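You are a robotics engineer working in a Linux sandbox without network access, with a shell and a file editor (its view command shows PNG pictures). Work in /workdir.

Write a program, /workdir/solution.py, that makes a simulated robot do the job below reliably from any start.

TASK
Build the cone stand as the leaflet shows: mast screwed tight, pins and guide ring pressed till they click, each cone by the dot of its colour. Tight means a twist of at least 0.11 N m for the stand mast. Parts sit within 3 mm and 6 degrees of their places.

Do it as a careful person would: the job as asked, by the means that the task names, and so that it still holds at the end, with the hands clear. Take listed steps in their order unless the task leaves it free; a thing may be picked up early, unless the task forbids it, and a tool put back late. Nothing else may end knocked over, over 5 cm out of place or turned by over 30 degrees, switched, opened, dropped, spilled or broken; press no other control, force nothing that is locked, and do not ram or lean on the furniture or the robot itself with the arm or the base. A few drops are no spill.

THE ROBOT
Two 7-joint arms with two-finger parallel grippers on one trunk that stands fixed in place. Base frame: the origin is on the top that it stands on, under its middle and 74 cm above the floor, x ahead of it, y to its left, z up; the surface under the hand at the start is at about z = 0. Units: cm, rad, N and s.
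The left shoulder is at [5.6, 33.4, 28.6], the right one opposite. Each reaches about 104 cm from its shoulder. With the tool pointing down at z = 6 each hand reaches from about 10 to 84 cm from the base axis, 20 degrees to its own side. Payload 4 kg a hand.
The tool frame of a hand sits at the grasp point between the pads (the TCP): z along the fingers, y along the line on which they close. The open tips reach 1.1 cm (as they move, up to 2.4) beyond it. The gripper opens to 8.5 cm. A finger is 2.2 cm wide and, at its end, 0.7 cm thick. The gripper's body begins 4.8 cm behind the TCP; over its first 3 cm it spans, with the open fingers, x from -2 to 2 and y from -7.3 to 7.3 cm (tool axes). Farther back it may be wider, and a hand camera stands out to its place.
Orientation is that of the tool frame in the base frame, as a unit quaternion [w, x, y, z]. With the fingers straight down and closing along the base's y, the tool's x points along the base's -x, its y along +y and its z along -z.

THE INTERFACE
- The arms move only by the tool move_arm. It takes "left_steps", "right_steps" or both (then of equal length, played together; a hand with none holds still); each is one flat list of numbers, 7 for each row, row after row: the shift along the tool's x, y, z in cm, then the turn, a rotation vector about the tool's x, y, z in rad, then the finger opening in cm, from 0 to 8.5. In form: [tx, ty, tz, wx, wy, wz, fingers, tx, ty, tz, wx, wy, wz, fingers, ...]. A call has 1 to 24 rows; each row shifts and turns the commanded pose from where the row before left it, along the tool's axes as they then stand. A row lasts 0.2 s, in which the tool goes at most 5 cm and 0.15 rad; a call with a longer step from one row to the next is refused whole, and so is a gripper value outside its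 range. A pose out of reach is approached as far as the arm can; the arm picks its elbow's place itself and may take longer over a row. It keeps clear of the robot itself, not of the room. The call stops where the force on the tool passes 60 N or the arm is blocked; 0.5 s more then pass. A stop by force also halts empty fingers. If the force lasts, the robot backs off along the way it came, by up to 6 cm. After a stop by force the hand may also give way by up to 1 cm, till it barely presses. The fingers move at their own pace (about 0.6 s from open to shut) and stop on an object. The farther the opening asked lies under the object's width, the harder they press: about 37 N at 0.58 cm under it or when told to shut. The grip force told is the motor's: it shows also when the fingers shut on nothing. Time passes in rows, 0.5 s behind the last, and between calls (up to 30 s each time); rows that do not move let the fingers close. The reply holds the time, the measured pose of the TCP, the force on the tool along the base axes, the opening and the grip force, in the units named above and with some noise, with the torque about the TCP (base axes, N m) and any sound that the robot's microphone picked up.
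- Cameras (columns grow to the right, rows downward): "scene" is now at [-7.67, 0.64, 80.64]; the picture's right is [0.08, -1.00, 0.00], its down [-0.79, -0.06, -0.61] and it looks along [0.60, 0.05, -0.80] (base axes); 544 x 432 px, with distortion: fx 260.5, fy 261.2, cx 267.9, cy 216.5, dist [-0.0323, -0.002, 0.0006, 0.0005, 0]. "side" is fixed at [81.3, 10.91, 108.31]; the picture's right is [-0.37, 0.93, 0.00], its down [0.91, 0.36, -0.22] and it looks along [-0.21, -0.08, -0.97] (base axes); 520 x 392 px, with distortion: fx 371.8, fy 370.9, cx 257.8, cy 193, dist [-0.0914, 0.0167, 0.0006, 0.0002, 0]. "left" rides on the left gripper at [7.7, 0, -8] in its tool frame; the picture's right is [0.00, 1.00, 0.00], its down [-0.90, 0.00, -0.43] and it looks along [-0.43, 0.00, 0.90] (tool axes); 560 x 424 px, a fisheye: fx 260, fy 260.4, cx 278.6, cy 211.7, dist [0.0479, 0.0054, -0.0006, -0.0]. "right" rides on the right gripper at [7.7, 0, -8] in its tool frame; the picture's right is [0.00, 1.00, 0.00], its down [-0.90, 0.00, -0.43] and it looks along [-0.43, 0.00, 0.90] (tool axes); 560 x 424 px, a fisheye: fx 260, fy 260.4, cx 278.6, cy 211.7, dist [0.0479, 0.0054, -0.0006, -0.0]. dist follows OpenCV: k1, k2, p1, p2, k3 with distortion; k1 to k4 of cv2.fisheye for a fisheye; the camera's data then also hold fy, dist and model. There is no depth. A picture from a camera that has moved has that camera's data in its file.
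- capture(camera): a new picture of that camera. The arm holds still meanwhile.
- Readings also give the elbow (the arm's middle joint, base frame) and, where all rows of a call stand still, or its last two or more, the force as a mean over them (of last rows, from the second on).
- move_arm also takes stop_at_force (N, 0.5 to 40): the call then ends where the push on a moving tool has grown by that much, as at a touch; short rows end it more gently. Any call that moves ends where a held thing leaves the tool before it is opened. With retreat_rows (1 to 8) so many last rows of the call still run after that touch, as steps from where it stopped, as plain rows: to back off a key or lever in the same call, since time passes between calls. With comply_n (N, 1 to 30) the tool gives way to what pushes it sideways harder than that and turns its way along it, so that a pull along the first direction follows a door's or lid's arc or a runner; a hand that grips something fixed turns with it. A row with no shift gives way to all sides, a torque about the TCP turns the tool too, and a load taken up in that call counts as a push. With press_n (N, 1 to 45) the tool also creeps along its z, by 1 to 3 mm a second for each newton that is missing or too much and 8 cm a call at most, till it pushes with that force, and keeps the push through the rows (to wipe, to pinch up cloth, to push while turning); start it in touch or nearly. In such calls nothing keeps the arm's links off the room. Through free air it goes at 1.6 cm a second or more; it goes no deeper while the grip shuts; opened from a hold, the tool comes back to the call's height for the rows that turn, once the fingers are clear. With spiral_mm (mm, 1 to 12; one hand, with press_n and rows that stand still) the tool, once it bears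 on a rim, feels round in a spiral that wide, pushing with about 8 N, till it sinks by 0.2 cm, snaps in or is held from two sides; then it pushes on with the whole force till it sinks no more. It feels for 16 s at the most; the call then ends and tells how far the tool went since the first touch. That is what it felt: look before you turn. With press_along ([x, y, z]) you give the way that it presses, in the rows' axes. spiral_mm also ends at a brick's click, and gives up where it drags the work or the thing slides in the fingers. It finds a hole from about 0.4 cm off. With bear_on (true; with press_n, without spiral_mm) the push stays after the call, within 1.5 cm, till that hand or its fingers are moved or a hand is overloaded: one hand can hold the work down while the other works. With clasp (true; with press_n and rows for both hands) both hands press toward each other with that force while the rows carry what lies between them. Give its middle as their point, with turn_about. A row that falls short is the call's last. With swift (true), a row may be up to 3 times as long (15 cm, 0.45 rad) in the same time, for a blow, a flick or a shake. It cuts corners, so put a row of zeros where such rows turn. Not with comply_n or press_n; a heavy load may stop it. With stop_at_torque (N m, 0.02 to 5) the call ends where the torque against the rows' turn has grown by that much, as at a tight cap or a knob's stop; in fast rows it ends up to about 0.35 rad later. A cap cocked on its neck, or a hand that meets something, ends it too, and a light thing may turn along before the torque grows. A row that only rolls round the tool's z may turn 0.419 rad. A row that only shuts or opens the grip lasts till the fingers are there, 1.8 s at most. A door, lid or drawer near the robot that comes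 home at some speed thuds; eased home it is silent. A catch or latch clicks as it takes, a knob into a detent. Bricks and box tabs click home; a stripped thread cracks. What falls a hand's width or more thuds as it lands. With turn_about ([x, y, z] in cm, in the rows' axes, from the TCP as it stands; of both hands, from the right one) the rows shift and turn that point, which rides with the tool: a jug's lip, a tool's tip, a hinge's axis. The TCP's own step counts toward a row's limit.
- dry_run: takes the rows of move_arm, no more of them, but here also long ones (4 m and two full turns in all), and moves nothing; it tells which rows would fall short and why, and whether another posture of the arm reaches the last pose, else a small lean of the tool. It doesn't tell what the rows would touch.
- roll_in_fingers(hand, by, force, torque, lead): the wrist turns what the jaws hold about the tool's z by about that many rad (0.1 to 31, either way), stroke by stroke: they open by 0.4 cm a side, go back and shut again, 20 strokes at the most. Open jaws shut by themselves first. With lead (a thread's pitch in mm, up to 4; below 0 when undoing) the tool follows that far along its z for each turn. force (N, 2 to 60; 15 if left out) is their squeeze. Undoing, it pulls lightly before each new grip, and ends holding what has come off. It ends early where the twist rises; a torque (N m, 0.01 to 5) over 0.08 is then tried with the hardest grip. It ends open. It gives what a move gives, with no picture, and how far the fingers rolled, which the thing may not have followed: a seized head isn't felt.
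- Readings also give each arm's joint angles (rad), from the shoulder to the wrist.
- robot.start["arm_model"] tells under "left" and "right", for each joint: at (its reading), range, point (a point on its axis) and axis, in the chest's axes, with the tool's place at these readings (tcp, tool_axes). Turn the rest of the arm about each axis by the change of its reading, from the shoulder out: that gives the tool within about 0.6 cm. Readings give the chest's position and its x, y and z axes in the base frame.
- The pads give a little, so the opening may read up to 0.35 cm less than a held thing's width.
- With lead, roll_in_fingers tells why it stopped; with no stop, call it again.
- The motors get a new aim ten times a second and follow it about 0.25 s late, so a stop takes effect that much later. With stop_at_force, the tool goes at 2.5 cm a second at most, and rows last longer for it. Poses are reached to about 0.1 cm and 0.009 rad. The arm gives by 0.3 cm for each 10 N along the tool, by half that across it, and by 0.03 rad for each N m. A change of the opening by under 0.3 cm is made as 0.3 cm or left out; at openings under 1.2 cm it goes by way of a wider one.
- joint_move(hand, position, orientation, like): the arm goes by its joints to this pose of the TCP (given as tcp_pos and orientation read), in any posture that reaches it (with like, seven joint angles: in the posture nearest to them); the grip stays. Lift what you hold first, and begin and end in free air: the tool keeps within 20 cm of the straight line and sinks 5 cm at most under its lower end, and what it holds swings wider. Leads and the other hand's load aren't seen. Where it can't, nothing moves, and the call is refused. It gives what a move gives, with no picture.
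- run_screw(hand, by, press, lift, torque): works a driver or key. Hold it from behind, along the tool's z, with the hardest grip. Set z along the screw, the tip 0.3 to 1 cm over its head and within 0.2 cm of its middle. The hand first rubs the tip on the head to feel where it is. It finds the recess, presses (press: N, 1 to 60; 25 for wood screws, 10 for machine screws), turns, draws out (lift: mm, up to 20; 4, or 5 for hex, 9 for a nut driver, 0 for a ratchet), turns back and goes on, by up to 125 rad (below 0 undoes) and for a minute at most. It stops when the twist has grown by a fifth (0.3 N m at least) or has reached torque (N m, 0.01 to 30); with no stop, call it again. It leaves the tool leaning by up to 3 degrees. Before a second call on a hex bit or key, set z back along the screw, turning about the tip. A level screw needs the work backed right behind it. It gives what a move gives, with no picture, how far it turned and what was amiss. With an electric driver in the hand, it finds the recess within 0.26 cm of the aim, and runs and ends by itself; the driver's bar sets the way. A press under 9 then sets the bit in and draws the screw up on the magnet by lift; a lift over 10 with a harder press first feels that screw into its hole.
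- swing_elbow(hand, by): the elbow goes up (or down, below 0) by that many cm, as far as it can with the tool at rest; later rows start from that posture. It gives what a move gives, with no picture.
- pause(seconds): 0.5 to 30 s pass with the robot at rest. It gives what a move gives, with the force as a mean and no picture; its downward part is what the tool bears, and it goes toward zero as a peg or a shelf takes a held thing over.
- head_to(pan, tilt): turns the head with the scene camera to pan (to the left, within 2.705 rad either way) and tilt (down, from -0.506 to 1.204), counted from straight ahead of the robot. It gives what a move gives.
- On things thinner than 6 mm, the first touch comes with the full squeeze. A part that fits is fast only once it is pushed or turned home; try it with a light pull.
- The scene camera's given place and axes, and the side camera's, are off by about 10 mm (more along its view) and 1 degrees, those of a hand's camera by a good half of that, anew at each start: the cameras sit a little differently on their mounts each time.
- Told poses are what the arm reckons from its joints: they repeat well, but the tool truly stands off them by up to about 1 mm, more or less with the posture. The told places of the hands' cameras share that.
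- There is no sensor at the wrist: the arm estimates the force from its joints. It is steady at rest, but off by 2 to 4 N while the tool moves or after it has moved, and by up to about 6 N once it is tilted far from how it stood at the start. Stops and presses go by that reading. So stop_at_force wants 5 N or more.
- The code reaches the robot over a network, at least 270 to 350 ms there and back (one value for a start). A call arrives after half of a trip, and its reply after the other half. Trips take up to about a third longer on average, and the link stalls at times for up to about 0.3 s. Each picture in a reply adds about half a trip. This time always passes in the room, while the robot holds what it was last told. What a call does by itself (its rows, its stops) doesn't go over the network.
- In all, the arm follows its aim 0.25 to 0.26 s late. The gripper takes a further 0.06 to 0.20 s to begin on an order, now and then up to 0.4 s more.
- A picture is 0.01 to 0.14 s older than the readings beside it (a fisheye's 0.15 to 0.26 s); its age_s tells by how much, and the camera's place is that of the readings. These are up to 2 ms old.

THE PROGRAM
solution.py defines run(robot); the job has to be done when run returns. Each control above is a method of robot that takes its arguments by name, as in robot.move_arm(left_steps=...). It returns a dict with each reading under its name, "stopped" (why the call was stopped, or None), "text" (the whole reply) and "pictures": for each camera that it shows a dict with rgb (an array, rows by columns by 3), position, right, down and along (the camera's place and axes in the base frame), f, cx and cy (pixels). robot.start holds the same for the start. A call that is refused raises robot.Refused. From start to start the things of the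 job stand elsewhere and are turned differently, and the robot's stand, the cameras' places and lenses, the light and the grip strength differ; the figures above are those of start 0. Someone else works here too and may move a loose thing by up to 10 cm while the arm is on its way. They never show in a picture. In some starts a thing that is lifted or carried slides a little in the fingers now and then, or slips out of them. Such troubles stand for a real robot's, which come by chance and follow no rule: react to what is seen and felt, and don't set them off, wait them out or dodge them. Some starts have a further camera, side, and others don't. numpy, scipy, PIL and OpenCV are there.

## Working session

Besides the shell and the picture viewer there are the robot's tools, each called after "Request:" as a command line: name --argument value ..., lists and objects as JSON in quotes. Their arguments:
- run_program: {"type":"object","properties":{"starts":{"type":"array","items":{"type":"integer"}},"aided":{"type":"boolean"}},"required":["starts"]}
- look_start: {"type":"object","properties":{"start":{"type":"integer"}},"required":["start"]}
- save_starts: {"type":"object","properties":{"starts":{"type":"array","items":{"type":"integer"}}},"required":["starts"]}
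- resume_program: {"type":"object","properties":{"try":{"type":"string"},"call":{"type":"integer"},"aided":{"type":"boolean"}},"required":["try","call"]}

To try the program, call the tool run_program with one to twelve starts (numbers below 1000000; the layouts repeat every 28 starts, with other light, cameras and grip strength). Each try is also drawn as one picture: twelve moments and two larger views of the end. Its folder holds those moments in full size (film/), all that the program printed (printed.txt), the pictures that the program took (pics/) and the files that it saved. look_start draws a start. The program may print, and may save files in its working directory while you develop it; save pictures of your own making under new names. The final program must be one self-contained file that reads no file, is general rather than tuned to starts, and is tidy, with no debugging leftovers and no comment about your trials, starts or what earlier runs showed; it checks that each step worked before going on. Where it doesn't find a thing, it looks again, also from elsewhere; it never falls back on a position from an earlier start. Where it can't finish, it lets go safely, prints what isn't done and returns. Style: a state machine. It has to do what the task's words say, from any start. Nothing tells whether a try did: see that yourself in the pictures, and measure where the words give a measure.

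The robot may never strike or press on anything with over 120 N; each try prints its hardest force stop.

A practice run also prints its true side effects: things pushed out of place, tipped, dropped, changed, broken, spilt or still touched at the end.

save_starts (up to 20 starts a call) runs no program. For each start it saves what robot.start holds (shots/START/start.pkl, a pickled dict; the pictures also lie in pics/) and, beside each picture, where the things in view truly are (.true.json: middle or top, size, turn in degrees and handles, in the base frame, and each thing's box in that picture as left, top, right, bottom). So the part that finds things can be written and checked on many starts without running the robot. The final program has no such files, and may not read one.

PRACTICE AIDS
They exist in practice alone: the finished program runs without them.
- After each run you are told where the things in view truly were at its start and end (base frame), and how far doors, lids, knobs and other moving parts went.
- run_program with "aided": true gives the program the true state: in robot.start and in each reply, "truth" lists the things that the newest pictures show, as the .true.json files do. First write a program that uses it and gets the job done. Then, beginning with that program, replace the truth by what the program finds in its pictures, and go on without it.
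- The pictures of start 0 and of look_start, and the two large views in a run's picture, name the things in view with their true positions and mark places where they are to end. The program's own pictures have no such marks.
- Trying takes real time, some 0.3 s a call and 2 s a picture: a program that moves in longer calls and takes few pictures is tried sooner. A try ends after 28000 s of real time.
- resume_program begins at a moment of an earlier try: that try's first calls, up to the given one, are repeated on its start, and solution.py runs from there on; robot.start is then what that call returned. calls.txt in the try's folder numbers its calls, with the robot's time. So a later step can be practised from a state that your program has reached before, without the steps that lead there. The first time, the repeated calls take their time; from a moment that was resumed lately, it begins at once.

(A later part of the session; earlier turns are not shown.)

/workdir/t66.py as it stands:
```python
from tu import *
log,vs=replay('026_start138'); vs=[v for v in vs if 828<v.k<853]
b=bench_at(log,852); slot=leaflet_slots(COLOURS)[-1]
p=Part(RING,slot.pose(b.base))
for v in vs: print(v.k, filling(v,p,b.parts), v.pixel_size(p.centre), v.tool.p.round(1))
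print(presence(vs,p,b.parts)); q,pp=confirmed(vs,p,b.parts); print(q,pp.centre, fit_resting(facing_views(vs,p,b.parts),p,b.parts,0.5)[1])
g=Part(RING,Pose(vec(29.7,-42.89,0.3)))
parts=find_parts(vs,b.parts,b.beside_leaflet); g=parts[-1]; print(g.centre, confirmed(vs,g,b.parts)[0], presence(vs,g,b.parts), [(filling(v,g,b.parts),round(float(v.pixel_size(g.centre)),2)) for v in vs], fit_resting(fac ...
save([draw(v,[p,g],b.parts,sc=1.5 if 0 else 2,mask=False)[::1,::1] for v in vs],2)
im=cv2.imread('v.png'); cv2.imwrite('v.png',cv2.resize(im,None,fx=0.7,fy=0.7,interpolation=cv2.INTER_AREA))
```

View /workdir/v.png

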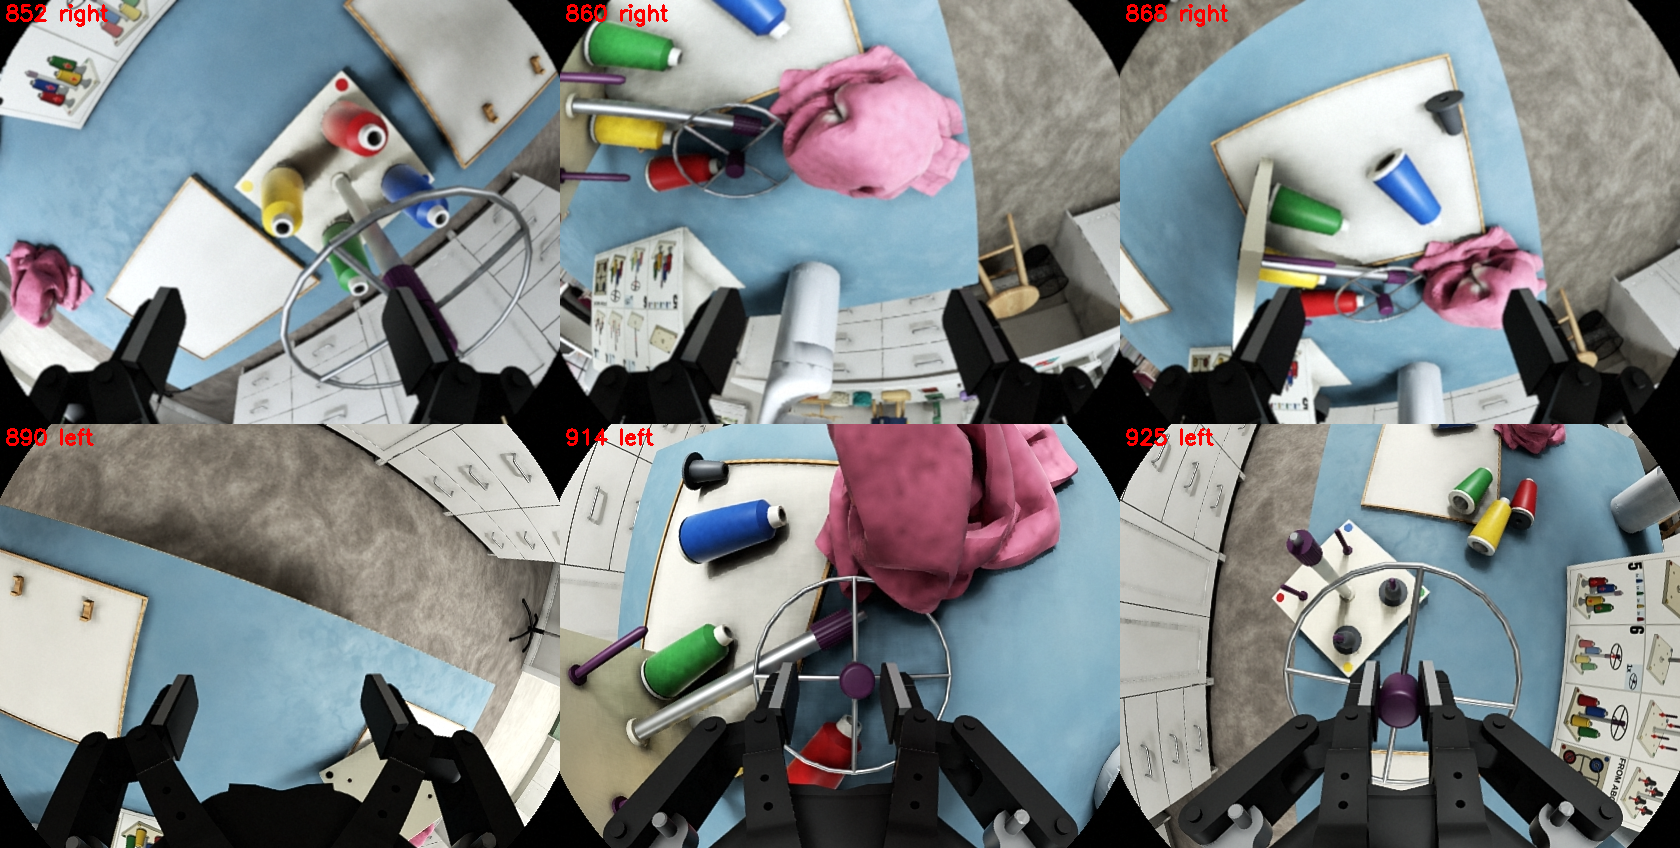

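```bash
cd /workdir; sed -n 1,290p src/b_vision.py
```

```text
# ---------------------------------------------------------------------------- pictures

WARM_WHITE = vec(0.02, -0.05)


class View:
    """A picture with its camera. A hand camera's view also knows the tool's pose."""

    def __init__(self, picture, hand=None, tool=None, opening=None):
        self.rgb = np.ascontiguousarray(picture["rgb"])
        self.focal = vec(picture["f"], picture.get("fy", picture["f"]))
        self.centre = vec(picture["cx"], picture["cy"])
        self.dist = np.r_[picture.get("dist", []), np.zeros(5)]
        self.fisheye = picture.get("model") == "fisheye"
        self.camera = told_camera(picture)
        self.hand, self.tool, self.opening = hand, tool, opening
        casts = [] if hand is None else hand.casts
        casts.append(colour_cast(self.rgb))
        self.cast, self.looks = np.median(casts, 0), {}
        self.usable = np.ones(self.rgb.shape[:2], np.uint8)
        if hand is not None:
            self.remount(hand.mount)

    def remount(self, mount):
        """Places the camera by this pose on the tool and masks the gripper out."""
        self.camera = self.tool @ mount
        self.usable[:] = 0
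        cv2.circle(self.usable, tuple(int(c) for c in self.centre), int(1.1 * self.focal[0]), 1, -1)
        self.mask_gripper(self.tool, self.opening)

    def mask_gripper(self, tool, opening):
        usable = self.without([tool.apply(corners) for corners in gripper_hulls(opening)])
        self.usable = cv2.erode(usable, np.ones((3, 3), np.uint8))

    def without(self, bodies):
        """The usable pixels that none of these convex bodies covers."""
        mask = self.usable.copy()
        for corners in bodies:
            if np.all(self.camera.local(corners)[:, 2] > -3):
                cv2.fillConvexPoly(mask, cv2.convexHull(self.project(corners).astype(np.int32)), 0)
        return mask

    def project(self, points, camera=None):
        q = (camera or self.camera).local(points)
        k, r = self.dist, norm(q[..., :2]) + 1e-12
        if self.fisheye:
            t = np.arctan2(r, q[..., 2])
            s = t * t
            m = q[..., :2] * (t * (1 + s * (k[0] + s * (k[1] + s * (k[2] + s * k[3])))) / r)[..., None]
        else:
            depth = np.maximum(q[..., 2], r / 1.8)
            x, y = q[..., 0] / depth, q[..., 1] / depth
            s = x * x + y * y
            gain = 1 + s * (k[0] + s * (k[1] + s * k[4]))
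            m = np.stack([x * gain + 2 * k[2] * x * y + k[3] * (s + 2 * x * x),
                          y * gain + k[2] * (s + 2 * y * y) + 2 * k[3] * x * y], -1)
        return m * self.focal + self.centre

    def rays(self, pixels):
        m, k = (pixels - self.centre) / self.focal, self.dist
        t = d = norm(m)
        for _ in range(8):
            t = d / (1 + t * t * (k[0] + t * t * k[1]))
        t = t if self.fisheye else np.arctan(t)
        return np.c_[unit(m) * np.sin(t)[:, None], np.cos(t)] @ self.camera.R.T

    def pixel_size(self, point):
        return norm(point - self.camera.p) / self.focal[0]

    @staticmethod
    def read(image, pixels, method=cv2.INTER_LINEAR):
        """The image's values at any array of pixel positions; zero outside it."""
        flat = pixels.reshape(-1, 2).astype(np.float32)
        padded = np.vstack([flat, np.zeros((1024 - len(flat) % 1024, 2), np.float32)])
        values = cv2.remap(image, padded.reshape(-1, 1024, 2), None, method).astype(np.float32)
        return values.reshape(-1, *image.shape[2:])[:len(flat)].reshape(
            pixels.shape[:-1] + image.shape[2:])

    def shows(self, pixels):
        return self.read(self.usable, pixels, cv2.INTER_NEAREST) > 0

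    def look(self, name):
        """For each pixel, from 0 to 255, how much it looks like this material."""
        if not self.looks:
            self.looks = material_maps(self.rgb, self.cast)
        return self.looks[name]

    def like(self, name, pixels):
        """The same at these pixel positions, from 0 to 1."""
        return self.read(self.look(name), pixels) / 255


def told_camera(picture):
    u, _, v = np.linalg.svd(np.array([picture["right"], picture["down"], picture["along"]]).T)
    return Pose(picture["position"], u @ v)


def tints_of(rgb):
    """Log ratios of red and of blue to green."""
    log = np.log(rgb + 8.0)
    return log[..., [0, 2]] - log[..., [1]]


def colour_cast(rgb):
    """How far the tints of a picture's pale things are from a warm white."""
    small = cv2.resize(rgb, None, fx=0.5, fy=0.5, interpolation=cv2.INTER_AREA)
    tints, value = tints_of(small), small.max(-1)
    pale = (value > np.percentile(value, 70)) & (value < 250) & (abs(tints).max(-1) < 0.3)
    return np.clip(np.median(tints[pale], 0) - WARM_WHITE, -0.12, 0.12) if pale.mean() > 0.02 else np.zeros(2)


def material_maps(rgb, cast):
    smooth = cv2.GaussianBlur(rgb.astype(np.float32), (0, 0), 0.7)
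    red, blue = np.moveaxis(tints_of(smooth) - cast, -1, 0)
    value = smooth.max(-1) / np.percentile(smooth.max(-1), 90)
    chroma = np.maximum(np.maximum(red, blue), 0) - np.minimum(np.minimum(red, blue), 0)
    slope = np.sqrt(sum(np.sum(np.gradient(smooth, axis=axis) ** 2, -1) for axis in (0, 1)))
    maps = {
        "edge": cv2.GaussianBlur(slope / (slope + 20), (0, 0), 1.2),
        "purple": ramp(red + blue, 0.12, 0.35) * ramp(red - blue, -0.4, -0.2)
        * ramp(red - blue + 0.7 * ramp(value, 0.4, 0.9), 0.75, 0.5),
        "red": ramp(red, 0.2, 0.5) * ramp(0.22 * red - blue, -0.04, 0.04)
        * ramp(0.7 * red + blue, -0.05, 0.1),
        "yellow": ramp(-blue, 0.3, 0.55) * ramp(-0.4 * blue - red, -0.03, 0.08) * ramp(red, -0.2, -0.05),
        "green": ramp(-np.maximum(red, blue), 0.1, 0.28),
        "blue": ramp(blue, 0.18, 0.33) * ramp(-red, -0.08, 0.05) * ramp(blue + 0.6 * red, -0.05, 0.06),
        "dark": ramp(value, 0.72, 0.45) * ramp(chroma * np.sqrt(np.minimum(value, 0.3) / 0.3), 0.3, 0.18),
        "steel": ramp(chroma, 0.32, 0.18),
        "shade": ramp(chroma, 0.5, 0.3),
        "table": ramp(blue - red, 0.02, 0.11) * ramp(-red, 0.0, 0.06) * ramp(blue, -0.12, -0.05),
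        "white": ramp(value, 0.5, 0.75) * ramp(chroma, 0.3, 0.18),
    }
    return {name: np.rint(255 * image).astype(np.uint8) for name, image in maps.items()}


def hidden(eye, points, parts, skip=None):
    """Whether any of these parts stands between the eye and the points."""
    covered = np.zeros(len(points), bool)
    if not len(points):
        return covered
    rays = unit(points - eye)
    for part in parts:
        if norm(np.cross(rays, part.centre - eye)).min() < part.kind.length / 2 + 2.5:
            for solid in part.kind.solids:
                if solid is not skip:
                    covered |= solid.crossed(part.pose.local(eye), part.pose.local(points),
                                             skin=0.02 if skip else -0.08)
    return covered


def peak(scores, offsets):
    """Place and height of each row's maximum, between the samples."""
    i = np.arange(len(scores))
    k = scores[:, 1:-1].argmax(1) + 1
    a, b, c = scores[i, k - 1], scores[i, k], scores[i, k + 1]
    shift = np.clip((a - c) / np.minimum(2 * (a - 2 * b + c), -1e-9), -1, 1)
    return offsets[k] + shift * (offsets[1] - offsets[0]), b


# ---------------------------------------------------------------------------- finding the base

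def find_base(view, near, reach):
    """The likeliest pose of the base (up to quarter turns) within reach of a point, and its score."""
    cell = 0.25
    steps = np.arange(-reach - 12, reach + 12, cell)
    xs, ys = near[0] + steps, near[1] + steps
    grid = np.stack(np.broadcast_arrays(xs[:, None], ys, BASE_TOP), -1)
    pixels = view.project(grid)
    shown = view.shows(pixels)
    plate = view.read(view.rgb.min(-1), pixels)
    closed = cv2.morphologyEx(plate, cv2.MORPH_CLOSE, np.ones((9, 9), np.uint8))
    spots = ramp(1 - plate / (closed + 1), 0.08, 0.35) * shown
    spots = cv2.GaussianBlur(cv2.dilate(spots, np.ones((3, 3), np.uint8)), (0, 0), 1.2)
    plain = view.like("white", pixels) * shown - spots
    within = norm((grid - near)[..., :2]) < reach
    between = np.vstack([r * heading(angles(4)) for r in (3.5, 5.5, 7.5)] + [3.0 * CORNERS])

    def total(image, offsets):
        return sum(np.roll(image, tuple(-np.rint(o[:2] / cell).astype(int)), (0, 1))
                   for o in offsets) / len(offsets)

    best = (-1.0, None)
    for yaw in np.arange(0, np.pi / 2, 0.045):
        R = turn(yaw * Z)
        score = total(spots, np.vstack([HOLES, DOTS]) @ R.T) * np.maximum(total(plain, between @ R.T), 0)
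        i, j = np.unravel_index((score * within).argmax(), score.shape)
        if score[i, j] > best[0]:
            best = (score[i, j], Pose((xs[i], ys[j], 0), R))
    return best[1], best[0]


def refind_base(view, known):
    """The base near its known place, and turned as nearly as can be like it."""
    base, _ = find_base(view, known.p, 13)
    return level_pose([*base.p[:2], known.yaw + wrap(base.yaw - known.yaw, np.pi / 2)])


def base_marks(view, base, parts, slack):
    """The holes and dots that the view shows: their places on the base, and their pixels."""
    out = heading(angles(32))
    design = np.c_[out[:, :2], np.ones(32)]
    marks, pixels = [], []
    for mark, radius in [(m, HOLE_RADIUS) for m in HOLES] + [(m, DOT_RADIUS) for m in DOTS]:
        centre = base.apply(mark)
        rim = centre + (radius + 0.15) * out
        free = view.shows(view.project(rim)) & ~hidden(view.camera.p, rim, parts)
        if free.mean() < 0.7:
            continue
        tolerance = max(0.03, 0.4 * view.pixel_size(centre))
        for window in (slack, 0.3, 0.22):
            radii = np.linspace(max(radius - window, 0.02), radius + window, 41)
            values = view.read(view.rgb, view.project(centre + out[:, None] * radii[:, None])).min(-1)
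            sigma = 0.6 * view.pixel_size(centre) / (radii[1] - radii[0])
            edge, _ = peak(gaussian_filter1d(values, sigma, order=1, mode="nearest"), radii)
            weight = free.astype(float)
            for _ in range(6):
                circle = np.linalg.lstsq(design * weight[:, None], edge * weight, rcond=None)[0]
                error = edge - design @ circle
                weight = free / np.sqrt(1 + (error / tolerance) ** 4)
            centre = centre + vec(circle[0], circle[1], 0)
        contrast = np.median(values[free, -1] - values[free, 0])
        if (np.mean(free & (abs(error) < 1.5 * tolerance)) > 0.62 and contrast > 12
                and abs(circle[2] - radius) < 0.06 + tolerance):
            marks.append(mark)
            pixels.append(view.project(centre))
    return np.array(marks).reshape(-1, 3), np.array(pixels).reshape(-1, 2)


def level_pose(x):
    return Pose((x[0], x[1], 0), turn(x[2] * Z))


def fit_base(view, base, parts, slack=0.5):
    """Refines the base's pose from one view; returns it and the number of marks that agree."""
    agree = 0
    for window in (slack, 0.3):
        marks, pixels = base_marks(view, base, parts, window)
        if len(marks) < 2:
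            return base, 0

        def residuals(x):
            return np.r_[(view.project(level_pose(x).apply(marks)) - pixels).ravel(), 40 * (x[2] - base.yaw)]

        fit = least_squares(residuals, [*base.p[:2], base.yaw], loss="soft_l1", f_scale=0.3)
        base, agree = level_pose(fit.x), int(np.sum(norm(fit.fun[:-1].reshape(-1, 2)) < 1.5))
    return base, agree


def fit_mount(views, sightings, base):
    """Solves for the camera's place on the tool and the base's pose; also gives each view's error."""
    def mount(x):
        return CAMERA_MOUNT @ Pose(x[3:6], turn(x[6:9]))

    def errors(x):
        return [view.project(level_pose(x).apply(marks), view.tool @ mount(x)) - pixels
                for view, (marks, pixels) in zip(views, sightings)]

    def residuals(x):
        return np.r_[np.vstack(errors(x)).ravel(), 0.3 * x[3:6] / 0.6, 0.3 * x[6:9] / 0.015]

    x = least_squares(residuals, np.r_[base.p[:2], base.yaw, np.zeros(6)],
                      loss="soft_l1", f_scale=0.4, x_scale=[1, 1, 0.1, 1, 1, 1, 0.05, 0.05, 0.05]).x
    return mount(x), level_pose(x), [np.median(norm(e)) for e in errors(x)]


def sight_base(view, base):
    """The base's pose and marks in a view whose camera is only roughly placed, or None."""
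    for slack, needed in ((0.6, 3), (0.5, 4), (0.35, 5)):
        sighting = base_marks(view, base, [], slack)
        if len(sighting[0]) < needed:
            return None
        mount, base, errors = fit_mount([view], [sighting], base)
        view.remount(mount)
    return (base, sighting) if errors[0] < 1 else None


def dot_colours(views, base):
    """The colour of the dot at each corner, as the best one-to-one match over the views."""
    hues = dict(zip(COLOURS, heading(np.radians([0, 55, 125, 220]))))
    tints = np.zeros((4, 3))
    for view in views:
        pixels = view.project(base.apply(DOTS[:, None] + 0.3 * CORNERS))
        colour = view.read(view.rgb, pixels).mean(1) * view.shows(pixels).all(1)[:, None]
        tints += colour @ heading(angles(3))
    return max(itertools.permutations(COLOURS),
               key=lambda order: sum(unit(tint) @ hues[c] for tint, c in zip(tints, order)))
```

```bash
cd /workdir; export OMP_NUM_THREADS=1 OPENBLAS_NUM_THREADS=1; sed -n 290,400p src/b_vision.py; sed -i 's/^print(presence(vs,p,b.parts)).*$//' t66.py; python t66.py
```

```text
# ---------------------------------------------------------------------------- finding parts

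def image_normals(view, points, tangents):
    pixels = view.project(points)
    along = unit(view.project(points + 0.02 * tangents) - pixels)
    return pixels, np.stack([along[:, 1], -along[:, 0]], -1)


def edge_strength(view, pixels, normals, offsets):
    """Relative colour gradient along each normal, and the pixels that it was read at."""
    line = pixels[:, None] + normals[:, None] * offsets[..., None]
    colours = view.read(view.rgb, line)
    slope = norm(gaussian_filter1d(colours, 1.3, axis=1, order=1, mode="nearest"))
    return slope, line


def solid_edges(view, part, solid, others, window):
    """Silhouette points of a piece with the offset (px) and weight of the nearest fitting edge."""
    eye, pose = view.camera.p, part.pose
    points, tangents, outward = solid.outline(pose.local(eye), 3 * view.pixel_size(pose.at(solid.middle)))
    points, tangents, outward = pose.apply(points), tangents @ pose.R.T, outward @ pose.R.T
    pixels, normals = image_normals(view, points, tangents)
    normals *= np.sign(np.sum((view.project(points + 0.02 * outward) - pixels) * normals, -1))[:, None]
    keep = view.shows(pixels) & view.shows(pixels + 2.5 * normals) & view.shows(pixels - 2.5 * normals)
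    keep[keep] = ~(hidden(eye, points[keep], others) | hidden(eye, points[keep], [part], solid))
    points, pixels, normals = points[keep], pixels[keep], normals[keep]
    offsets = np.arange(-window - 3, window + 3.1, 0.5)
    slope, line = edge_strength(view, pixels, normals, offsets)
    match = view.like(solid.look, line)
    inner, outer = np.roll(match, 4, 1), np.roll(match, -4, 1)
    fitting = inner if solid.look == "steel" else inner * ramp(inner - outer, -0.35, 0.4)
    if solid.look in ("dark", "shade"):
        grey = view.read(view.rgb, line).max(-1)
        fitting = inner * ramp(np.roll(grey, -4, 1) / (np.roll(grey, 4, 1) + 5), 1.0, 1.3)
    prior = np.exp(-0.5 * (offsets / (0.7 * window)) ** 2) * (abs(offsets) <= window)
    scores = slope / (slope + 25) * (0.18 + 0.82 * fitting) * prior * view.shows(line)
    rough, strength = peak(scores, offsets)
    exact, _ = peak(slope * (abs(offsets - rough[:, None]) < 1.3), offsets)
    return points, normals, exact, ramp(strength, 0.04, 0.16)


def wire_edges(view, part, others, window):
    """The same for the middle lines of the guide ring's hoop and spokes."""
    points = part.pose.apply(WIRES)
    pixels, normals = image_normals(view, points, np.vstack([np.cross(Z, HOOP), SPOKES]) @ part.pose.R.T)
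    keep = view.shows(pixels + 4 * normals) & view.shows(pixels - 4 * normals)
    keep[keep] = ~hidden(view.camera.p, points[keep], others + [part])
    points, pixels, normals = points[keep], pixels[keep], normals[keep]
    offsets = np.arange(-window - 2, window + 2.1, 0.5)
    half = (WIRE_RADIUS / view.pixel_size(points))[:, None]
    sides = [edge_strength(view, pixels, normals, offsets + side * half)[0] for side in (-1, 1)]
    slope = np.sqrt(sides[0] * sides[1])
    place, strength = peak(slope / (slope + 25) * np.exp(-0.5 * (offsets / window) ** 2), offsets)
    return points, normals, place, 0.5 * ramp(strength, 0.04, 0.16)


def part_edges(view, part, others, window):
    """Measured edges of a part, piece by piece; the last entry tells true edges from lines."""
    found = [(*solid_edges(view, part, solid, others, window), 1.0)
             for solid in part.kind.solids if solid.look]
    if part.kind is RING:
        found.append((*wire_edges(view, part, others, window), 0.0))
    return found


def fit_part(views, kind, pose, others, spread, frame=np.eye(3), windows=(7, 4, 2.5, 2)):
    """Moves a part's outline onto the edges in the views.

    spread gives the expected shift along and turn about the axes of frame. Returns the
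    part and the share of its visible outline that lies on an edge.
    """
    part, start = Part(kind, pose), pose
    pivot = pose.at(kind.grip_height)
    stiffness = np.diag(0.5 / np.r_[spread, 0.25]) ** 2
    x = np.zeros(7)
    for window in windows:
        rows, offsets, weights = [], [], []
        for view in views:
            for points, normals, offset, weight, swell in part_edges(view, part, others, window):
                pixels, arm = view.project(points), points - pivot - frame @ x[:3]
                moves = [axis + 0 * arm for axis in frame.T] + [np.cross(axis, arm) for axis in frame.T]
                rates = [np.sum((view.project(points + 1e-3 * m) - pixels) * normals, -1) * 1e3 for m in moves]
                rows.append(np.c_[np.array(rates).T, np.full(len(points), swell)])
                offsets.append(offset - swell * x[6])
                weights.append(weight)
        rows, offsets, weights = np.vstack(rows), np.concatenate(offsets), np.concatenate(weights)
        if len(offsets) < 8:
            return part, 0.0
        step = np.zeros(7)
        for scale in np.geomspace(window, max(0.5, window / 5), 6):
            w = 0.3 * weights / (1 + ((offsets - rows @ step) / scale) ** 2) ** 2
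            step = np.linalg.solve(rows.T @ (w[:, None] * rows) + stiffness,
                                   rows.T @ (w * offsets) - stiffness @ x)
        x += step
        part = Part(kind, start.turned(frame @ x[3:6], pivot).shifted(frame @ x[:3]))
    return part, np.sum((weights > 0.2) & (abs(offsets - rows @ step) < 1.1)) / (len(offsets) + 6)


def filling(view, part, others):
    """How much of a part's main piece is in sight, and how much of that has its colour."""
    solid = part.kind.solids[0]
    points = part.pose.apply(solid.inside)
    pixels = view.project(points)
    seen = view.shows(pixels) & ~hidden(view.camera.p, points, others)
    share = seen.mean()
    seen &= ~hidden(view.camera.p, points, [part], solid)
    fill = view.like(solid.look, pixels)[seen].mean() if seen.any() else 0.0
    if solid.look in COLOURS:               # thread shines white when it is seen along the cone
        fill /= 1 - 0.4 * (unit(view.camera.p - part.centre) @ part.pose.axis) ** 6
    return share, min(fill, 1.0)
832 (np.float64(0.0), 0.0) 0.060352371152246 [49.   5.4 24.4]
839 (np.float64(0.0), 0.0) 0.061392396442392215 [60.1 -4.8 24.5]
845 (np.float64(0.0), 0.0) 0.06690241649173172 [59.8  8.4 24.6]
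852 (np.float64(0.0), 0.0) 0.054449328651230144 [48.9 -1.6 24.5]
[ 29.70067178 -42.89331899   1.63458906] 0.0 (np.float64(2.0), np.float64(0.5473949611186981)) [((np.float64(0.0), 0.0), 0.21), ((np.float64(1.0), np.float32(0.5135014)), 0.24), ((np.float64(1.0), np.float32(0.24582632)), 0.28), ((np.float64(1.0), np.float32(0.5812885)), 0.22)] 0.5454545454545454
```

```bash
cd /workdir; for r in 132 134 135 117; do echo "== $r"; grep -v "  fit \|^      \[" runs/026_start$r/dev.txt | grep -n "!!\|survey\|SET\|DROP" | cut -c1-330 | tail -22; done
```

```text
== 132
8:DROPS [np.str_('pin'), np.str_('holder'), np.str_('ring'), np.str_('cone')]
27:!! DROP pin at [62.64, 7.64, 8.47]
29:!! carry: the pin has left the fingers
31:   512s [224] cpu  3.3 survey 14: red  [48.7, -23.6, 5.6] | yell [44.8, -37.1, 5.5] | gree [51.5, -15.7, 5.5] | blue [49.0, -29.9, 5.4] | guid [47.4, 29.7, 1.7] | pin [53.1, 42.4, 5.2] | pin [48.9, 43.0, 5.2] | pin [57.2, 41.8, 5.1] | hold [61.2, -37.4, 2.5] | hold [60.9, -21.7, 2.5] | hold [61.9, -28.9, 2.4] | hold [59.5, -1
72:!! choose: no pin is found within reach
74:   806s [376] cpu  4.2 survey 14: red  [48.7, -23.6, 5.6] | yell [44.8, -37.1, 5.5] | gree [51.5, -15.7, 5.5] | blue [49.0, -29.9, 5.5] | guid [47.4, 29.7, 1.7] | hold [61.2, -37.4, 2.5] | hold [60.9, -21.7, 2.5] | hold [62.0, -28.8, 2.5] | hold [59.5, -14.5, 2.5] | pin [64.1, 13.8, 0.6]L
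76:!! choose: no pin is found within reach
78:   879s [430] cpu  3.8 survey 14: red  [48.7, -23.6, 5.6] | yell [44.8, -37.1, 5.5] | gree [51.5, -15.7, 5.5] | blue [49.0, -29.9, 5.5] | guid [47.4, 29.7, 1.7] | hold [61.2, -37.4, 2.5] | hold [60.9, -21.7, 2.5] | hold [62.0, -28.8, 2.5] | hold [59.5, -14.6, 2.5] | pin [64.1, 13.8, 0.6]L
80:!! choose: no pin is found within reach
82:   950s [484] cpu  4.2 survey 14: red  [48.7, -23.6, 5.6] | yell [44.8, -37.1, 5.5] | gree [51.5, -15.7, 5.6] | blue [49.0, -29.9, 5.5] | guid [47.4, 29.7, 1.7] | hold [61.2, -37.4, 2.5] | hold [60.9, -21.7, 2.5] | hold [62.0, -28.8, 2.5] | hold [59.5, -14.6, 2.5] | pin [64.1, 13.8, 0.6]L
84:!! choose: no pin is found within reach
86:  1024s [538] cpu  4.3 survey 14: red  [48.7, -23.6, 5.6] | yell [44.8, -37.1, 5.5] | gree [51.5, -15.7, 5.6] | blue [49.0, -29.9, 5.5] | guid [47.4, 29.7, 1.7] | hold [61.2, -37.4, 2.5] | hold [60.9, -21.7, 2.5] | hold [62.0, -28.8, 2.5] | hold [59.5, -14.6, 2.5] | pin [64.1, 13.8, 0.6]L
88:!! choose: no pin is found within reach
90:  1099s [592] cpu  4.2 survey 14: red  [48.7, -23.6, 5.6] | yell [44.8, -37.1, 5.5] | gree [51.5, -15.7, 5.6] | blue [49.0, -29.9, 5.5] | guid [47.4, 29.7, 1.7] | hold [61.2, -37.4, 2.5] | hold [60.9, -21.7, 2.5] | hold [62.0, -28.8, 2.5] | hold [59.5, -14.6, 2.5] | pin [64.1, 13.8, 0.6]L
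92:!! choose: no pin is found within reach
94:  1173s [646] cpu  4.0 survey 14: red  [48.7, -23.6, 5.6] | yell [44.8, -37.1, 5.5] | gree [51.5, -15.7, 5.6] | blue [49.0, -29.9, 5.5] | guid [47.4, 29.7, 1.7] | hold [61.2, -37.4, 2.5] | hold [60.9, -21.7, 2.5] | hold [62.0, -28.8, 2.5] | hold [59.5, -14.6, 2.5] | pin [64.1, 13.8, 0.6]L
96:!! choose: no pin is found within reach
98:  1246s [700] cpu  4.2 survey 14: red  [48.7, -23.6, 5.6] | yell [44.8, -37.1, 5.5] | gree [51.5, -15.7, 5.5] | blue [49.0, -29.9, 5.5] | guid [47.4, 29.7, 1.7] | hold [61.2, -37.4, 2.5] | hold [60.9, -21.7, 2.5] | hold [62.0, -28.8, 2.5] | hold [59.5, -14.6, 2.5] | pin [64.1, 13.8, 0.6]L
100:!! choose: no pin is found within reach
102:  1320s [754] cpu  4.2 survey 14: red  [48.7, -23.6, 5.6] | yell [44.8, -37.1, 5.5] | gree [51.5, -15.7, 5.5] | blue [49.0, -29.9, 5.5] | guid [47.4, 29.7, 1.7] | hold [61.2, -37.4, 2.5] | hold [60.9, -21.7, 2.5] | hold [62.0, -28.8, 2.5] | hold [59.5, -14.6, 2.5] | pin [64.1, 13.8, 0.6]L
104:!! choose: no pin is found within reach
105:!! Not done: pin, holder, holder, holder, holder, red cone, yellow cone, green cone, blue cone, guide ring
== 134
11:!! hand_over: the mast has left the fingers
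13:   231s [146] cpu  3.2 survey 14: red  [52.7, -32.7, 5.5] | yell [52.8, -50.3, 5.6] | gree [51.7, -24.5, 5.5] | blue [43.9, -39.1, 5.4] | guid [50.0, 17.6, 1.8] | pin [56.6, 32.5, 5.1] | pin [52.4, 32.5, 5.1] | pin [48.2, 32.6, 5.1] | pin [44.0, 32.5, 5.2] | hold [60.1, -47.3, 2.5] | hold [59.3, -25.8, 2.5] | hold [58.9, -41.
39:!! DROP pin at [61.59, -4.31, 6.75]
41:!! align: the left arm was stopped: dropped on purpose
69:!! carry: the pin has left the fingers
71:   704s [338] cpu  2.8 survey 14: red  [52.7, -32.7, 5.5] | yell [52.8, -50.3, 5.6] | gree [51.7, -24.5, 5.5] | blue [43.9, -39.1, 5.4] | guid [50.0, 17.6, 1.7] | pin [52.3, 32.6, 5.1] | hold [60.1, -47.3, 2.5] | hold [59.3, -25.8, 2.5] | hold [58.9, -41.0, 2.5] | hold [62.5, -34.8, 2.5] | pin [52.6, 16.3, 1.2]L
86:!! choose: no pin is found within reach
88:   840s [428] cpu  4.4 survey 14: red  [52.7, -32.7, 5.5] | yell [52.8, -50.3, 5.7] | gree [51.8, -24.5, 5.5] | blue [44.0, -38.9, 5.5] | guid [50.0, 17.6, 1.7] | hold [60.1, -47.2, 2.6] | hold [59.3, -25.8, 2.6] | hold [58.9, -41.0, 2.6] | hold [62.5, -34.8, 2.6] | pin [52.5, 16.3, 1.2]L
90:!! choose: no pin is found within reach
92:   905s [482] cpu  4.2 survey 14: red  [52.7, -32.7, 5.5] | yell [52.9, -50.3, 5.8] | gree [51.7, -24.4, 5.5] | blue [44.0, -38.9, 5.5] | guid [50.0, 17.6, 1.8] | hold [60.1, -47.2, 2.5] | hold [59.3, -25.8, 2.6] | hold [58.9, -41.0, 2.5] | hold [62.5, -34.8, 2.5] | pin [52.5, 16.3, 1.2]L
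94:!! choose: no pin is found within reach
96:   971s [536] cpu  4.5 survey 14: red  [52.7, -32.7, 5.5] | yell [52.9, -50.3, 5.8] | gree [51.7, -24.4, 5.5] | blue [44.0, -38.9, 5.5] | guid [50.0, 17.5, 1.7] | hold [60.1, -47.2, 2.5] | hold [59.3, -25.8, 2.6] | hold [58.9, -41.0, 2.6] | hold [62.5, -34.8, 2.6] | pin [52.5, 16.3, 1.2]L
98:!! choose: no pin is found within reach
100:  1037s [590] cpu  4.9 survey 14: red  [52.7, -32.7, 5.5] | yell [52.9, -50.3, 5.8] | gree [51.8, -24.4, 5.5] | blue [44.0, -38.9, 5.5] | guid [50.0, 17.6, 1.7] | hold [60.1, -47.2, 2.5] | hold [59.3, -25.8, 2.6] | hold [58.9, -41.0, 2.5] | hold [62.5, -34.8, 2.6] | pin [52.5, 16.3, 1.2]L
102:!! choose: no pin is found within reach
104:  1103s [644] cpu  4.3 survey 14: red  [52.7, -32.7, 5.5] | yell [52.9, -50.3, 5.8] | gree [51.7, -24.5, 5.5] | blue [44.0, -38.9, 5.5] | guid [50.0, 17.6, 1.7] | hold [60.1, -47.2, 2.6] | hold [59.3, -25.8, 2.6] | hold [58.9, -41.0, 2.5] | hold [62.5, -34.8, 2.6] | pin [52.5, 16.3, 1.2]L
106:!! choose: no pin is found within reach
108:  1170s [698] cpu  4.6 survey 14: red  [52.7, -32.7, 5.5] | yell [52.9, -50.3, 5.7] | gree [51.8, -24.4, 5.5] | blue [44.0, -38.9, 5.5] | guid [50.0, 17.6, 1.7] | hold [60.1, -47.2, 2.6] | hold [59.3, -25.8, 2.6] | hold [58.9, -41.0, 2.6] | hold [62.5, -34.8, 2.6] | pin [52.6, 16.3, 1.2]L
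110:!! choose: no pin is found within reach
112:  1235s [752] cpu  3.9 survey 14: red  [52.7, -32.7, 5.5] | yell [52.9, -50.3, 5.7] | gree [51.8, -24.4, 5.4] | blue [44.0, -38.9, 5.5] | guid [50.0, 17.6, 1.7] | hold [60.1, -47.2, 2.5] | hold [59.3, -25.8, 2.5] | hold [58.9, -41.0, 2.5] | hold [62.6, -34.8, 2.5] | pin [52.6, 16.3, 1.2]L
114:!! choose: no pin is found within reach
115:!! Not done: pin, holder, holder, holder, holder, red cone, yellow cone, green cone, blue cone, guide ring
== 135
50:!! align: the right arm was stopped: dropped on purpose
103:!! DROP holder at [55.91, -6.77, 16.66]
105:!! carry: the holder has left the fingers
107:   900s [438] cpu  2.6 survey 14: red  [63.8, -23.4, 5.6] | yell [76.5, -31.5, 5.5] | gree [58.4, -19.0, 5.5] | blue [69.4, -28.9, 5.5] | guid [33.5, 13.5, 1.8] | hold [83.8, -23.8, 2.7] | hold [73.5, -23.2, 2.6] | hold [69.7, -16.8, 2.6] | hold [58.0, -7.0, 3.9]
223:!! approach: the left hand finds no clear way to [34. 14.  7.]
225:  1350s [715] cpu  2.4 survey 14: guid [33.5, 13.4, 1.8]
235:!! approach: the left hand finds no clear way to [34. 13.  7.]
237:  1421s [780] cpu  2.3 survey 14: guid [33.5, 13.4, 1.8]
247:!! approach: the left hand finds no clear way to [34. 13.  7.]
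249:  1493s [845] cpu  2.2 survey 14: guid [33.5, 13.4, 1.8]
259:!! approach: the left hand finds no clear way to [34. 13.  7.]
261:  1564s [910] cpu  2.1 survey 14: guid [33.5, 13.4, 1.8]
271:!! approach: the left hand finds no clear way to [34. 13.  7.]
273:  1636s [975] cpu  2.2 survey 14: guid [33.5, 13.5, 1.8]
283:!! approach: the left hand finds no clear way to [34. 13.  7.]
285:  1709s [1040] cpu  2.5 survey 14: guid [33.5, 13.5, 1.8]
295:!! approach: the left hand finds no clear way to [34. 13.  7.]
297:  1782s [1105] cpu  2.2 survey 14: guid [33.5, 13.4, 1.8]
307:!! approach: the left hand finds no clear way to [33. 13.  7.]
309:  1856s [1170] cpu  2.3 survey 14: guid [33.5, 13.4, 1.8]
319:!! approach: the left hand finds no clear way to [34. 13.  7.]
320:!! Not done: guide ring
== 117
166:  1408s [731] cpu 16.3 survey 14: red  [45.1, -29.5, 5.5] | yell [52.4, -47.5, 5.5] | gree [50.1, -22.8, 5.6] | blue [46.6, -38.5, 5.6] | guid [49.7, 23.1, 1.8] | hold [56.3, -17.5, 1.9]L
167:  1408s [731] cpu  1.3 choose holder at [56.32, -17.53, 1.92] right cost 3.9 lean 90 -> [44.79, -1.11, 2.1] SET [32.58, -41.65, 5.09]
172:!! set_aside: the holder has left the fingers
174:  1476s [760] cpu 17.0 survey 14: red  [45.1, -29.5, 5.5] | yell [52.4, -47.6, 5.6] | gree [50.1, -22.9, 5.7] | blue [46.6, -38.5, 5.5] | guid [49.7, 23.1, 1.8] | hold [32.3, -51.6, 1.5]L
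175:  1476s [760] cpu  1.2 choose holder at [32.3, -51.64, 1.51] right cost 0.7 lean 79 -> [44.79, -1.11, 2.1] SET [28.55, 29.05, 6.37]
178:!! approach: the holder is not where it was
180:  1686s [893] cpu 51.8 survey 13: red  [45.1, -29.5, 5.5] | yell [52.4, -47.6, 5.6] | gree [50.1, -22.8, 5.5] | blue [46.7, -38.5, 5.6] | guid [49.6, 23.2, 1.8]
181:  1686s [893] cpu  0.0 choose holder at [32.3, -51.64, 1.51] right cost 0.7 lean 79 -> [44.79, -1.11, 2.1] SET [28.55, 29.05, 6.37]
182:!! choose: no holder is found within reach
184:  1859s [1005] cpu 46.3 survey 13: red  [45.1, -29.5, 5.5] | yell [52.4, -47.6, 5.5] | gree [50.1, -22.8, 5.5] | blue [46.6, -38.5, 5.5] | guid [49.6, 23.2, 1.7]
185:  1859s [1005] cpu  0.0 choose holder at [32.3, -51.64, 1.51] right cost 0.7 lean 79 -> [44.79, -1.11, 2.1] SET [28.55, 29.05, 6.37]
186:!! choose: no holder is found within reach
188:  2043s [1117] cpu 54.4 survey 13: red  [45.1, -29.5, 5.5] | yell [52.4, -47.6, 5.5] | gree [50.1, -22.8, 5.5] | blue [46.6, -38.5, 5.5] | guid [49.6, 23.2, 1.7]
189:  2043s [1117] cpu  0.0 choose holder at [32.3, -51.64, 1.51] right cost 0.7 lean 79 -> [44.79, -1.11, 2.1] SET [28.55, 29.05, 6.37]
190:!! choose: no holder is found within reach
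192:  2222s [1229] cpu 46.0 survey 13: red  [45.1, -29.5, 5.5] | yell [52.4, -47.6, 5.6] | gree [50.0, -22.8, 5.5] | blue [46.6, -38.5, 5.5] | guid [49.6, 23.2, 1.7]
193:  2222s [1229] cpu  0.0 choose holder at [32.3, -51.64, 1.51] right cost 0.7 lean 79 -> [44.79, -1.11, 2.1] SET [28.55, 29.05, 6.37]
194:!! choose: no holder is found within reach
196:  2404s [1341] cpu 49.5 survey 13: red  [45.1, -29.5, 5.5] | yell [52.4, -47.5, 5.5] | gree [50.1, -22.8, 5.5] | blue [46.6, -38.5, 5.5] | guid [49.6, 23.2, 1.8]
197:  2404s [1341] cpu  0.0 choose holder at [32.3, -51.64, 1.51] right cost 0.7 lean 79 -> [44.79, -1.11, 2.1] SET [28.55, 29.05, 6.37]
198:!! choose: no holder is found within reach
199:!! Not done: holder, yellow cone, green cone, blue cone, red cone, guide ring
```

```bash
cd /workdir; export OMP_NUM_THREADS=1 OPENBLAS_NUM_THREADS=1; sed -n 215,236p runs/026_start135/dev.txt | cut -c1-300;  grep -v "  fit " runs/026_start135/dev.txt | sed -n '/no clear way/,+14p' | head -40 | cut -c1-330; grep -n "fell short" -B6 -A6 runs/026_start135/dev.txt | cut -c1-250
```

```text
      fit_held holder x1 share 0.64  moved [-0.03, 0.03, 0.04] [0.0, 0.0, 0.0] ERR [0.08, -0.04, 0.17] tilt 0/0 was ERR [0.11, -0.07, 0.12] 
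  1049s [523] cpu  0.3 examine op 2.41 in hand [-1.78, 0.01, 3.71] axis [0.476, -0.004, -0.879] base [47.23, -6.32, 0.0] 45.2
      [524]     at [-0.09, 0.03, 10.13] ax [0.003, 0.002] F [2.2, -0.2, 2.0] op 2.41
      [525]     at [0.0, -0.05, 10.11] ax [0.003, 0.0] F [2.1, -0.4, 1.7] op 2.41
  1052s [525] cpu  0.0 align 
      [526]  {'stop_at_force': 6}   at [0.05, -0.0, 8.59] ax [0.003, 0.0] F [3.2, -2.5, 3.9] op 2.41
  1055s [526] cpu  0.0 enter 
      [527]  {'stop_at_force': 6} touch  at [0.0, -0.05, 2.2] ax [0.003, 0.0] F [2.9, -0.2, 3.5] op 2.41
  1061s [527] cpu  0.0 insert 
      fit settle holder x1 share 0.55 moved [-0.01, 0.01, -0.0] [0.0, -0.0, -0.0] ERR [0.0, -0.06, -0.0] tilt 0/0
      [530]     at [-0.04, -0.0, 2.22] ax [0.003, 0.0] F [3.4, 0.0, 2.8] op 2.41
  1064s [530] cpu  0.1 settle 
  1067s [532] cpu  0.0 release 
      fit base_in mast x1 share 0.84 moved [0.0, 0.0, -0.0] [0.0, -0.0, -0.0] ERR [0.01, -0.04, -0.0] tilt 0/0
      fit seated holder x1 share 0.57 moved [-0.04, -0.02, -0.0] [0.0, -0.0, -0.0] ERR [0.0, -0.07, -0.0] tilt 0/0
  1068s [534] cpu  0.2 verify base [47.21, -6.32, 0.0] 45.2
  1068s [534] cpu  0.1 choose red cone at [63.82, -23.4, 5.6] right cost 0.6 lean 0 -> [54.29, -6.3, 2.4]
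      fit_resting red cone x1 share 0.73  moved [-0.02, -0.04, -0.0] [-0.0, -0.0, 0.0] ERR [-0.0, -0.04, 0.1] tilt 0/0 was ERR [0.02, 0.0, 0.1] 
  1075s [538] cpu  0.8 approach [63.8, -23.44, 5.6]
  1084s [543] cpu  0.0 grasp op 3.81 in hand [-0.05, 0.01, 8.69] axis [0.002, -0.001, -1.0] base [47.21, -6.32, 0.0] 45.2
  1088s [545] cpu  0.2 carry 
      fit_held red cone x1 share 0.83 SLID moved [-0.0, 0.11, -0.1] [0.9, -0.1, 0.0] ERR [-0.02, -0.02, 0.01] tilt 1/0 was ERR [-0.01, -0.05, 0.12] 
!! approach: the left hand finds no clear way to [34. 14.  7.]
  1278s [657] cpu  0.0 recover 
  1350s [715] cpu  2.4 survey 14: guid [33.5, 13.4, 1.8]
  1350s [715] cpu  0.0 choose guide ring at [33.53, 13.44, 1.77] left cost 0.1 lean 0 -> [47.2, -6.34, 22.2]
      dry left hand would fall short: row 23, 24 (row 23: joint 6, 7 at its end (1 is at the shoulder); short by 1.5 cm and 0.105 rad; another posture of the arm reaches the last pose)
      dry left hand would fall short: row 23, 24 (row 23: joint 6, 7 at its end (1 is at the shoulder); short by 1.5 cm and 0.105 rad; another posture of the arm reaches the last pose)
      dry left hand would fall short: row 23, 24 (row 23: joint 6, 7 at its end (1 is at the shoulder); short by 1.5 cm and 0.105 rad; another posture of the arm reaches the last pose)
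      dry left hand would fall short: row 23, 24 (row 23: joint 6, 7 at its end (1 is at the shoulder); short by 1.5 cm and 0.105 rad; another posture of the arm reaches the last pose)
      dry left hand would fall short: row 23, 24 (row 23: joint 6, 7 at its end (1 is at the shoulder); short by 1.5 cm and 0.105 rad; another posture of the arm reaches the last pose)
      dry left hand would fall short: row 23, 24 (row 23: joint 6, 7 at its end (1 is at the shoulder); short by 1.5 cm and 0.105 rad; another posture of the arm reaches the last pose)
      dry left hand would fall short: row 24 (row 24: joint 6, 7 at its end (1 is at the shoulder); short by 3.5 cm and 0.227 rad; another posture of the arm reaches the last pose)
  1350s [722] cpu  0.1 approach [33.53, 13.44, 1.77]
!! approach: the left hand finds no clear way to [34. 13.  7.]
  1350s [722] cpu  0.0 recover 
  1421s [780] cpu  2.3 survey 14: guid [33.5, 13.4, 1.8]
!! approach: the left hand finds no clear way to [34. 13.  7.]
  1421s [787] cpu  0.0 recover 
  1493s [845] cpu  2.2 survey 14: guid [33.5, 13.4, 1.8]
  1493s [845] cpu  0.0 choose guide ring at [33.53, 13.44, 1.78] left cost 0.1 lean 0 -> [47.2, -6.34, 22.2]
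      dry left hand would fall short: row 23, 24 (row 23: joint 6, 7 at its end (1 is at the shoulder); short by 1.5 cm and 0.105 rad; another posture of the arm reaches the last pose)
      dry left hand would fall short: row 23, 24 (row 23: joint 6, 7 at its end (1 is at the shoulder); short by 1.5 cm and 0.105 rad; another posture of the arm reaches the last pose)
      dry left hand would fall short: row 23, 24 (row 23: joint 6, 7 at its end (1 is at the shoulder); short by 1.5 cm and 0.105 rad; another posture of the arm reaches the last pose)
      dry left hand would fall short: row 23, 24 (row 23: joint 6, 7 at its end (1 is at the shoulder); short by 1.5 cm and 0.105 rad; another posture of the arm reaches the last pose)
      dry left hand would fall short: row 23, 24 (row 23: joint 6, 7 at its end (1 is at the shoulder); short by 1.5 cm and 0.105 rad; another posture of the arm reaches the last pose)
      dry left hand would fall short: row 23, 24 (row 23: joint 6, 7 at its end (1 is at the shoulder); short by 1.5 cm and 0.105 rad; another posture of the arm reaches the last pose)
      dry left hand would fall short: row 24 (row 24: joint 6, 7 at its end (1 is at the shoulder); short by 3.5 cm and 0.227 rad; another posture of the arm reaches the last pose)
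  1493s [852] cpu  0.1 approach [33.53, 13.44, 1.78]
!! approach: the left hand finds no clear way to [34. 13.  7.]
  1493s [852] cpu  0.0 recover 
  1564s [910] cpu  2.1 survey 14: guid [33.5, 13.4, 1.8]
!! approach: the left hand finds no clear way to [34. 13.  7.]
  1564s [917] cpu  0.0 recover 
  1636s [975] cpu  2.2 survey 14: guid [33.5, 13.5, 1.8]
  1636s [975] cpu  0.0 choose guide ring at [33.51, 13.45, 1.78] left cost 0.1 lean 0 -> [47.2, -6.34, 22.2]
      dry left hand would fall short: row 23, 24 (row 23: joint 6, 7 at its end (1 is at the shoulder); short by 1.7 cm and 0.122 rad; another posture of the arm reaches the last pose)
      dry left hand would fall short: row 23, 24 (row 23: joint 6, 7 at its end (1 is at the shoulder); short by 1.7 cm and 0.122 rad; another posture of the arm reaches the last pose)
      dry left hand would fall short: row 23, 24 (row 23: joint 6, 7 at its end (1 is at the shoulder); short by 1.7 cm and 0.122 rad; another posture of the arm reaches the last pose)
      dry left hand would fall short: row 23, 24 (row 23: joint 6, 7 at its end (1 is at the shoulder); short by 1.7 cm and 0.122 rad; another posture of the arm reaches the last pose)
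      dry left hand would fall short: row 23, 24 (row 23: joint 6, 7 at its end (1 is at the shoulder); short by 1.7 cm and 0.122 rad; another posture of the arm reaches the last pose)
      dry left hand would fall short: row 23, 24 (row 23: joint 6, 7 at its end (1 is at the shoulder); short by 1.7 cm and 0.122 rad; another posture of the arm reaches the last pose)
52-   566s [266] cpu  1.9 choose pin at [20.55, 21.22, 5.17] right cost 1.7 lean 0 -> [54.44, -6.24, 0.6]
53-      fit_resting pin x1 share 0.90  moved [-0.06, -0.0, -0.0] [-0.0, -0.0, -0.0] ERR [-0.01, 0.02, -0.03] tilt 0/0 was ERR [0.05, 0.02, -0.03] 
54-   585s [273] cpu  1.9 approach [20.49, 21.22, 5.17]
55-   597s [279] cpu  0.0 grasp op 0.81 in hand [0.02, 0.01, 4.49] axis [0.001, -0.002, -1.0] base [47.37, -6.17, 0.0] 44.5
56-   603s [281] cpu  1.1 carry 
57-   619s [286] cpu  2.1 examine op 0.81 in hand [0.02, 0.01, 4.49] axis [0.001, -0.002, -1.0] base [47.42, -6.17, 0.0] 44.4
58:!! examine: the left hand fell short of [39. -5. 13.]
59-   622s [287] cpu  0.0 recover 
60-      fit_held pin x2 share 0.72  moved [-0.02, -0.02, 0.08] [-0.1, 0.0, 0.0] ERR [0.04, 0.04, 0.05] tilt 0/0 was ERR [0.06, 0.06, -0.03] 
61-   631s [294] cpu  1.3 examine op 0.81 in hand [-0.01, 0.01, 4.41] axis [0.002, -0.002, -1.0] base [47.42, -6.17, 0.0] 44.4
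62-!! DROP pin at [54.4, -6.25, 6.86]
63-      [295]   dropped on purpose  at [-0.06, 0.04, 2.45] ax [-0.003, 0.004] F [-0.6, -1.3, 1.1] op 0.76
64-   635s [295] cpu  0.0 align 
```

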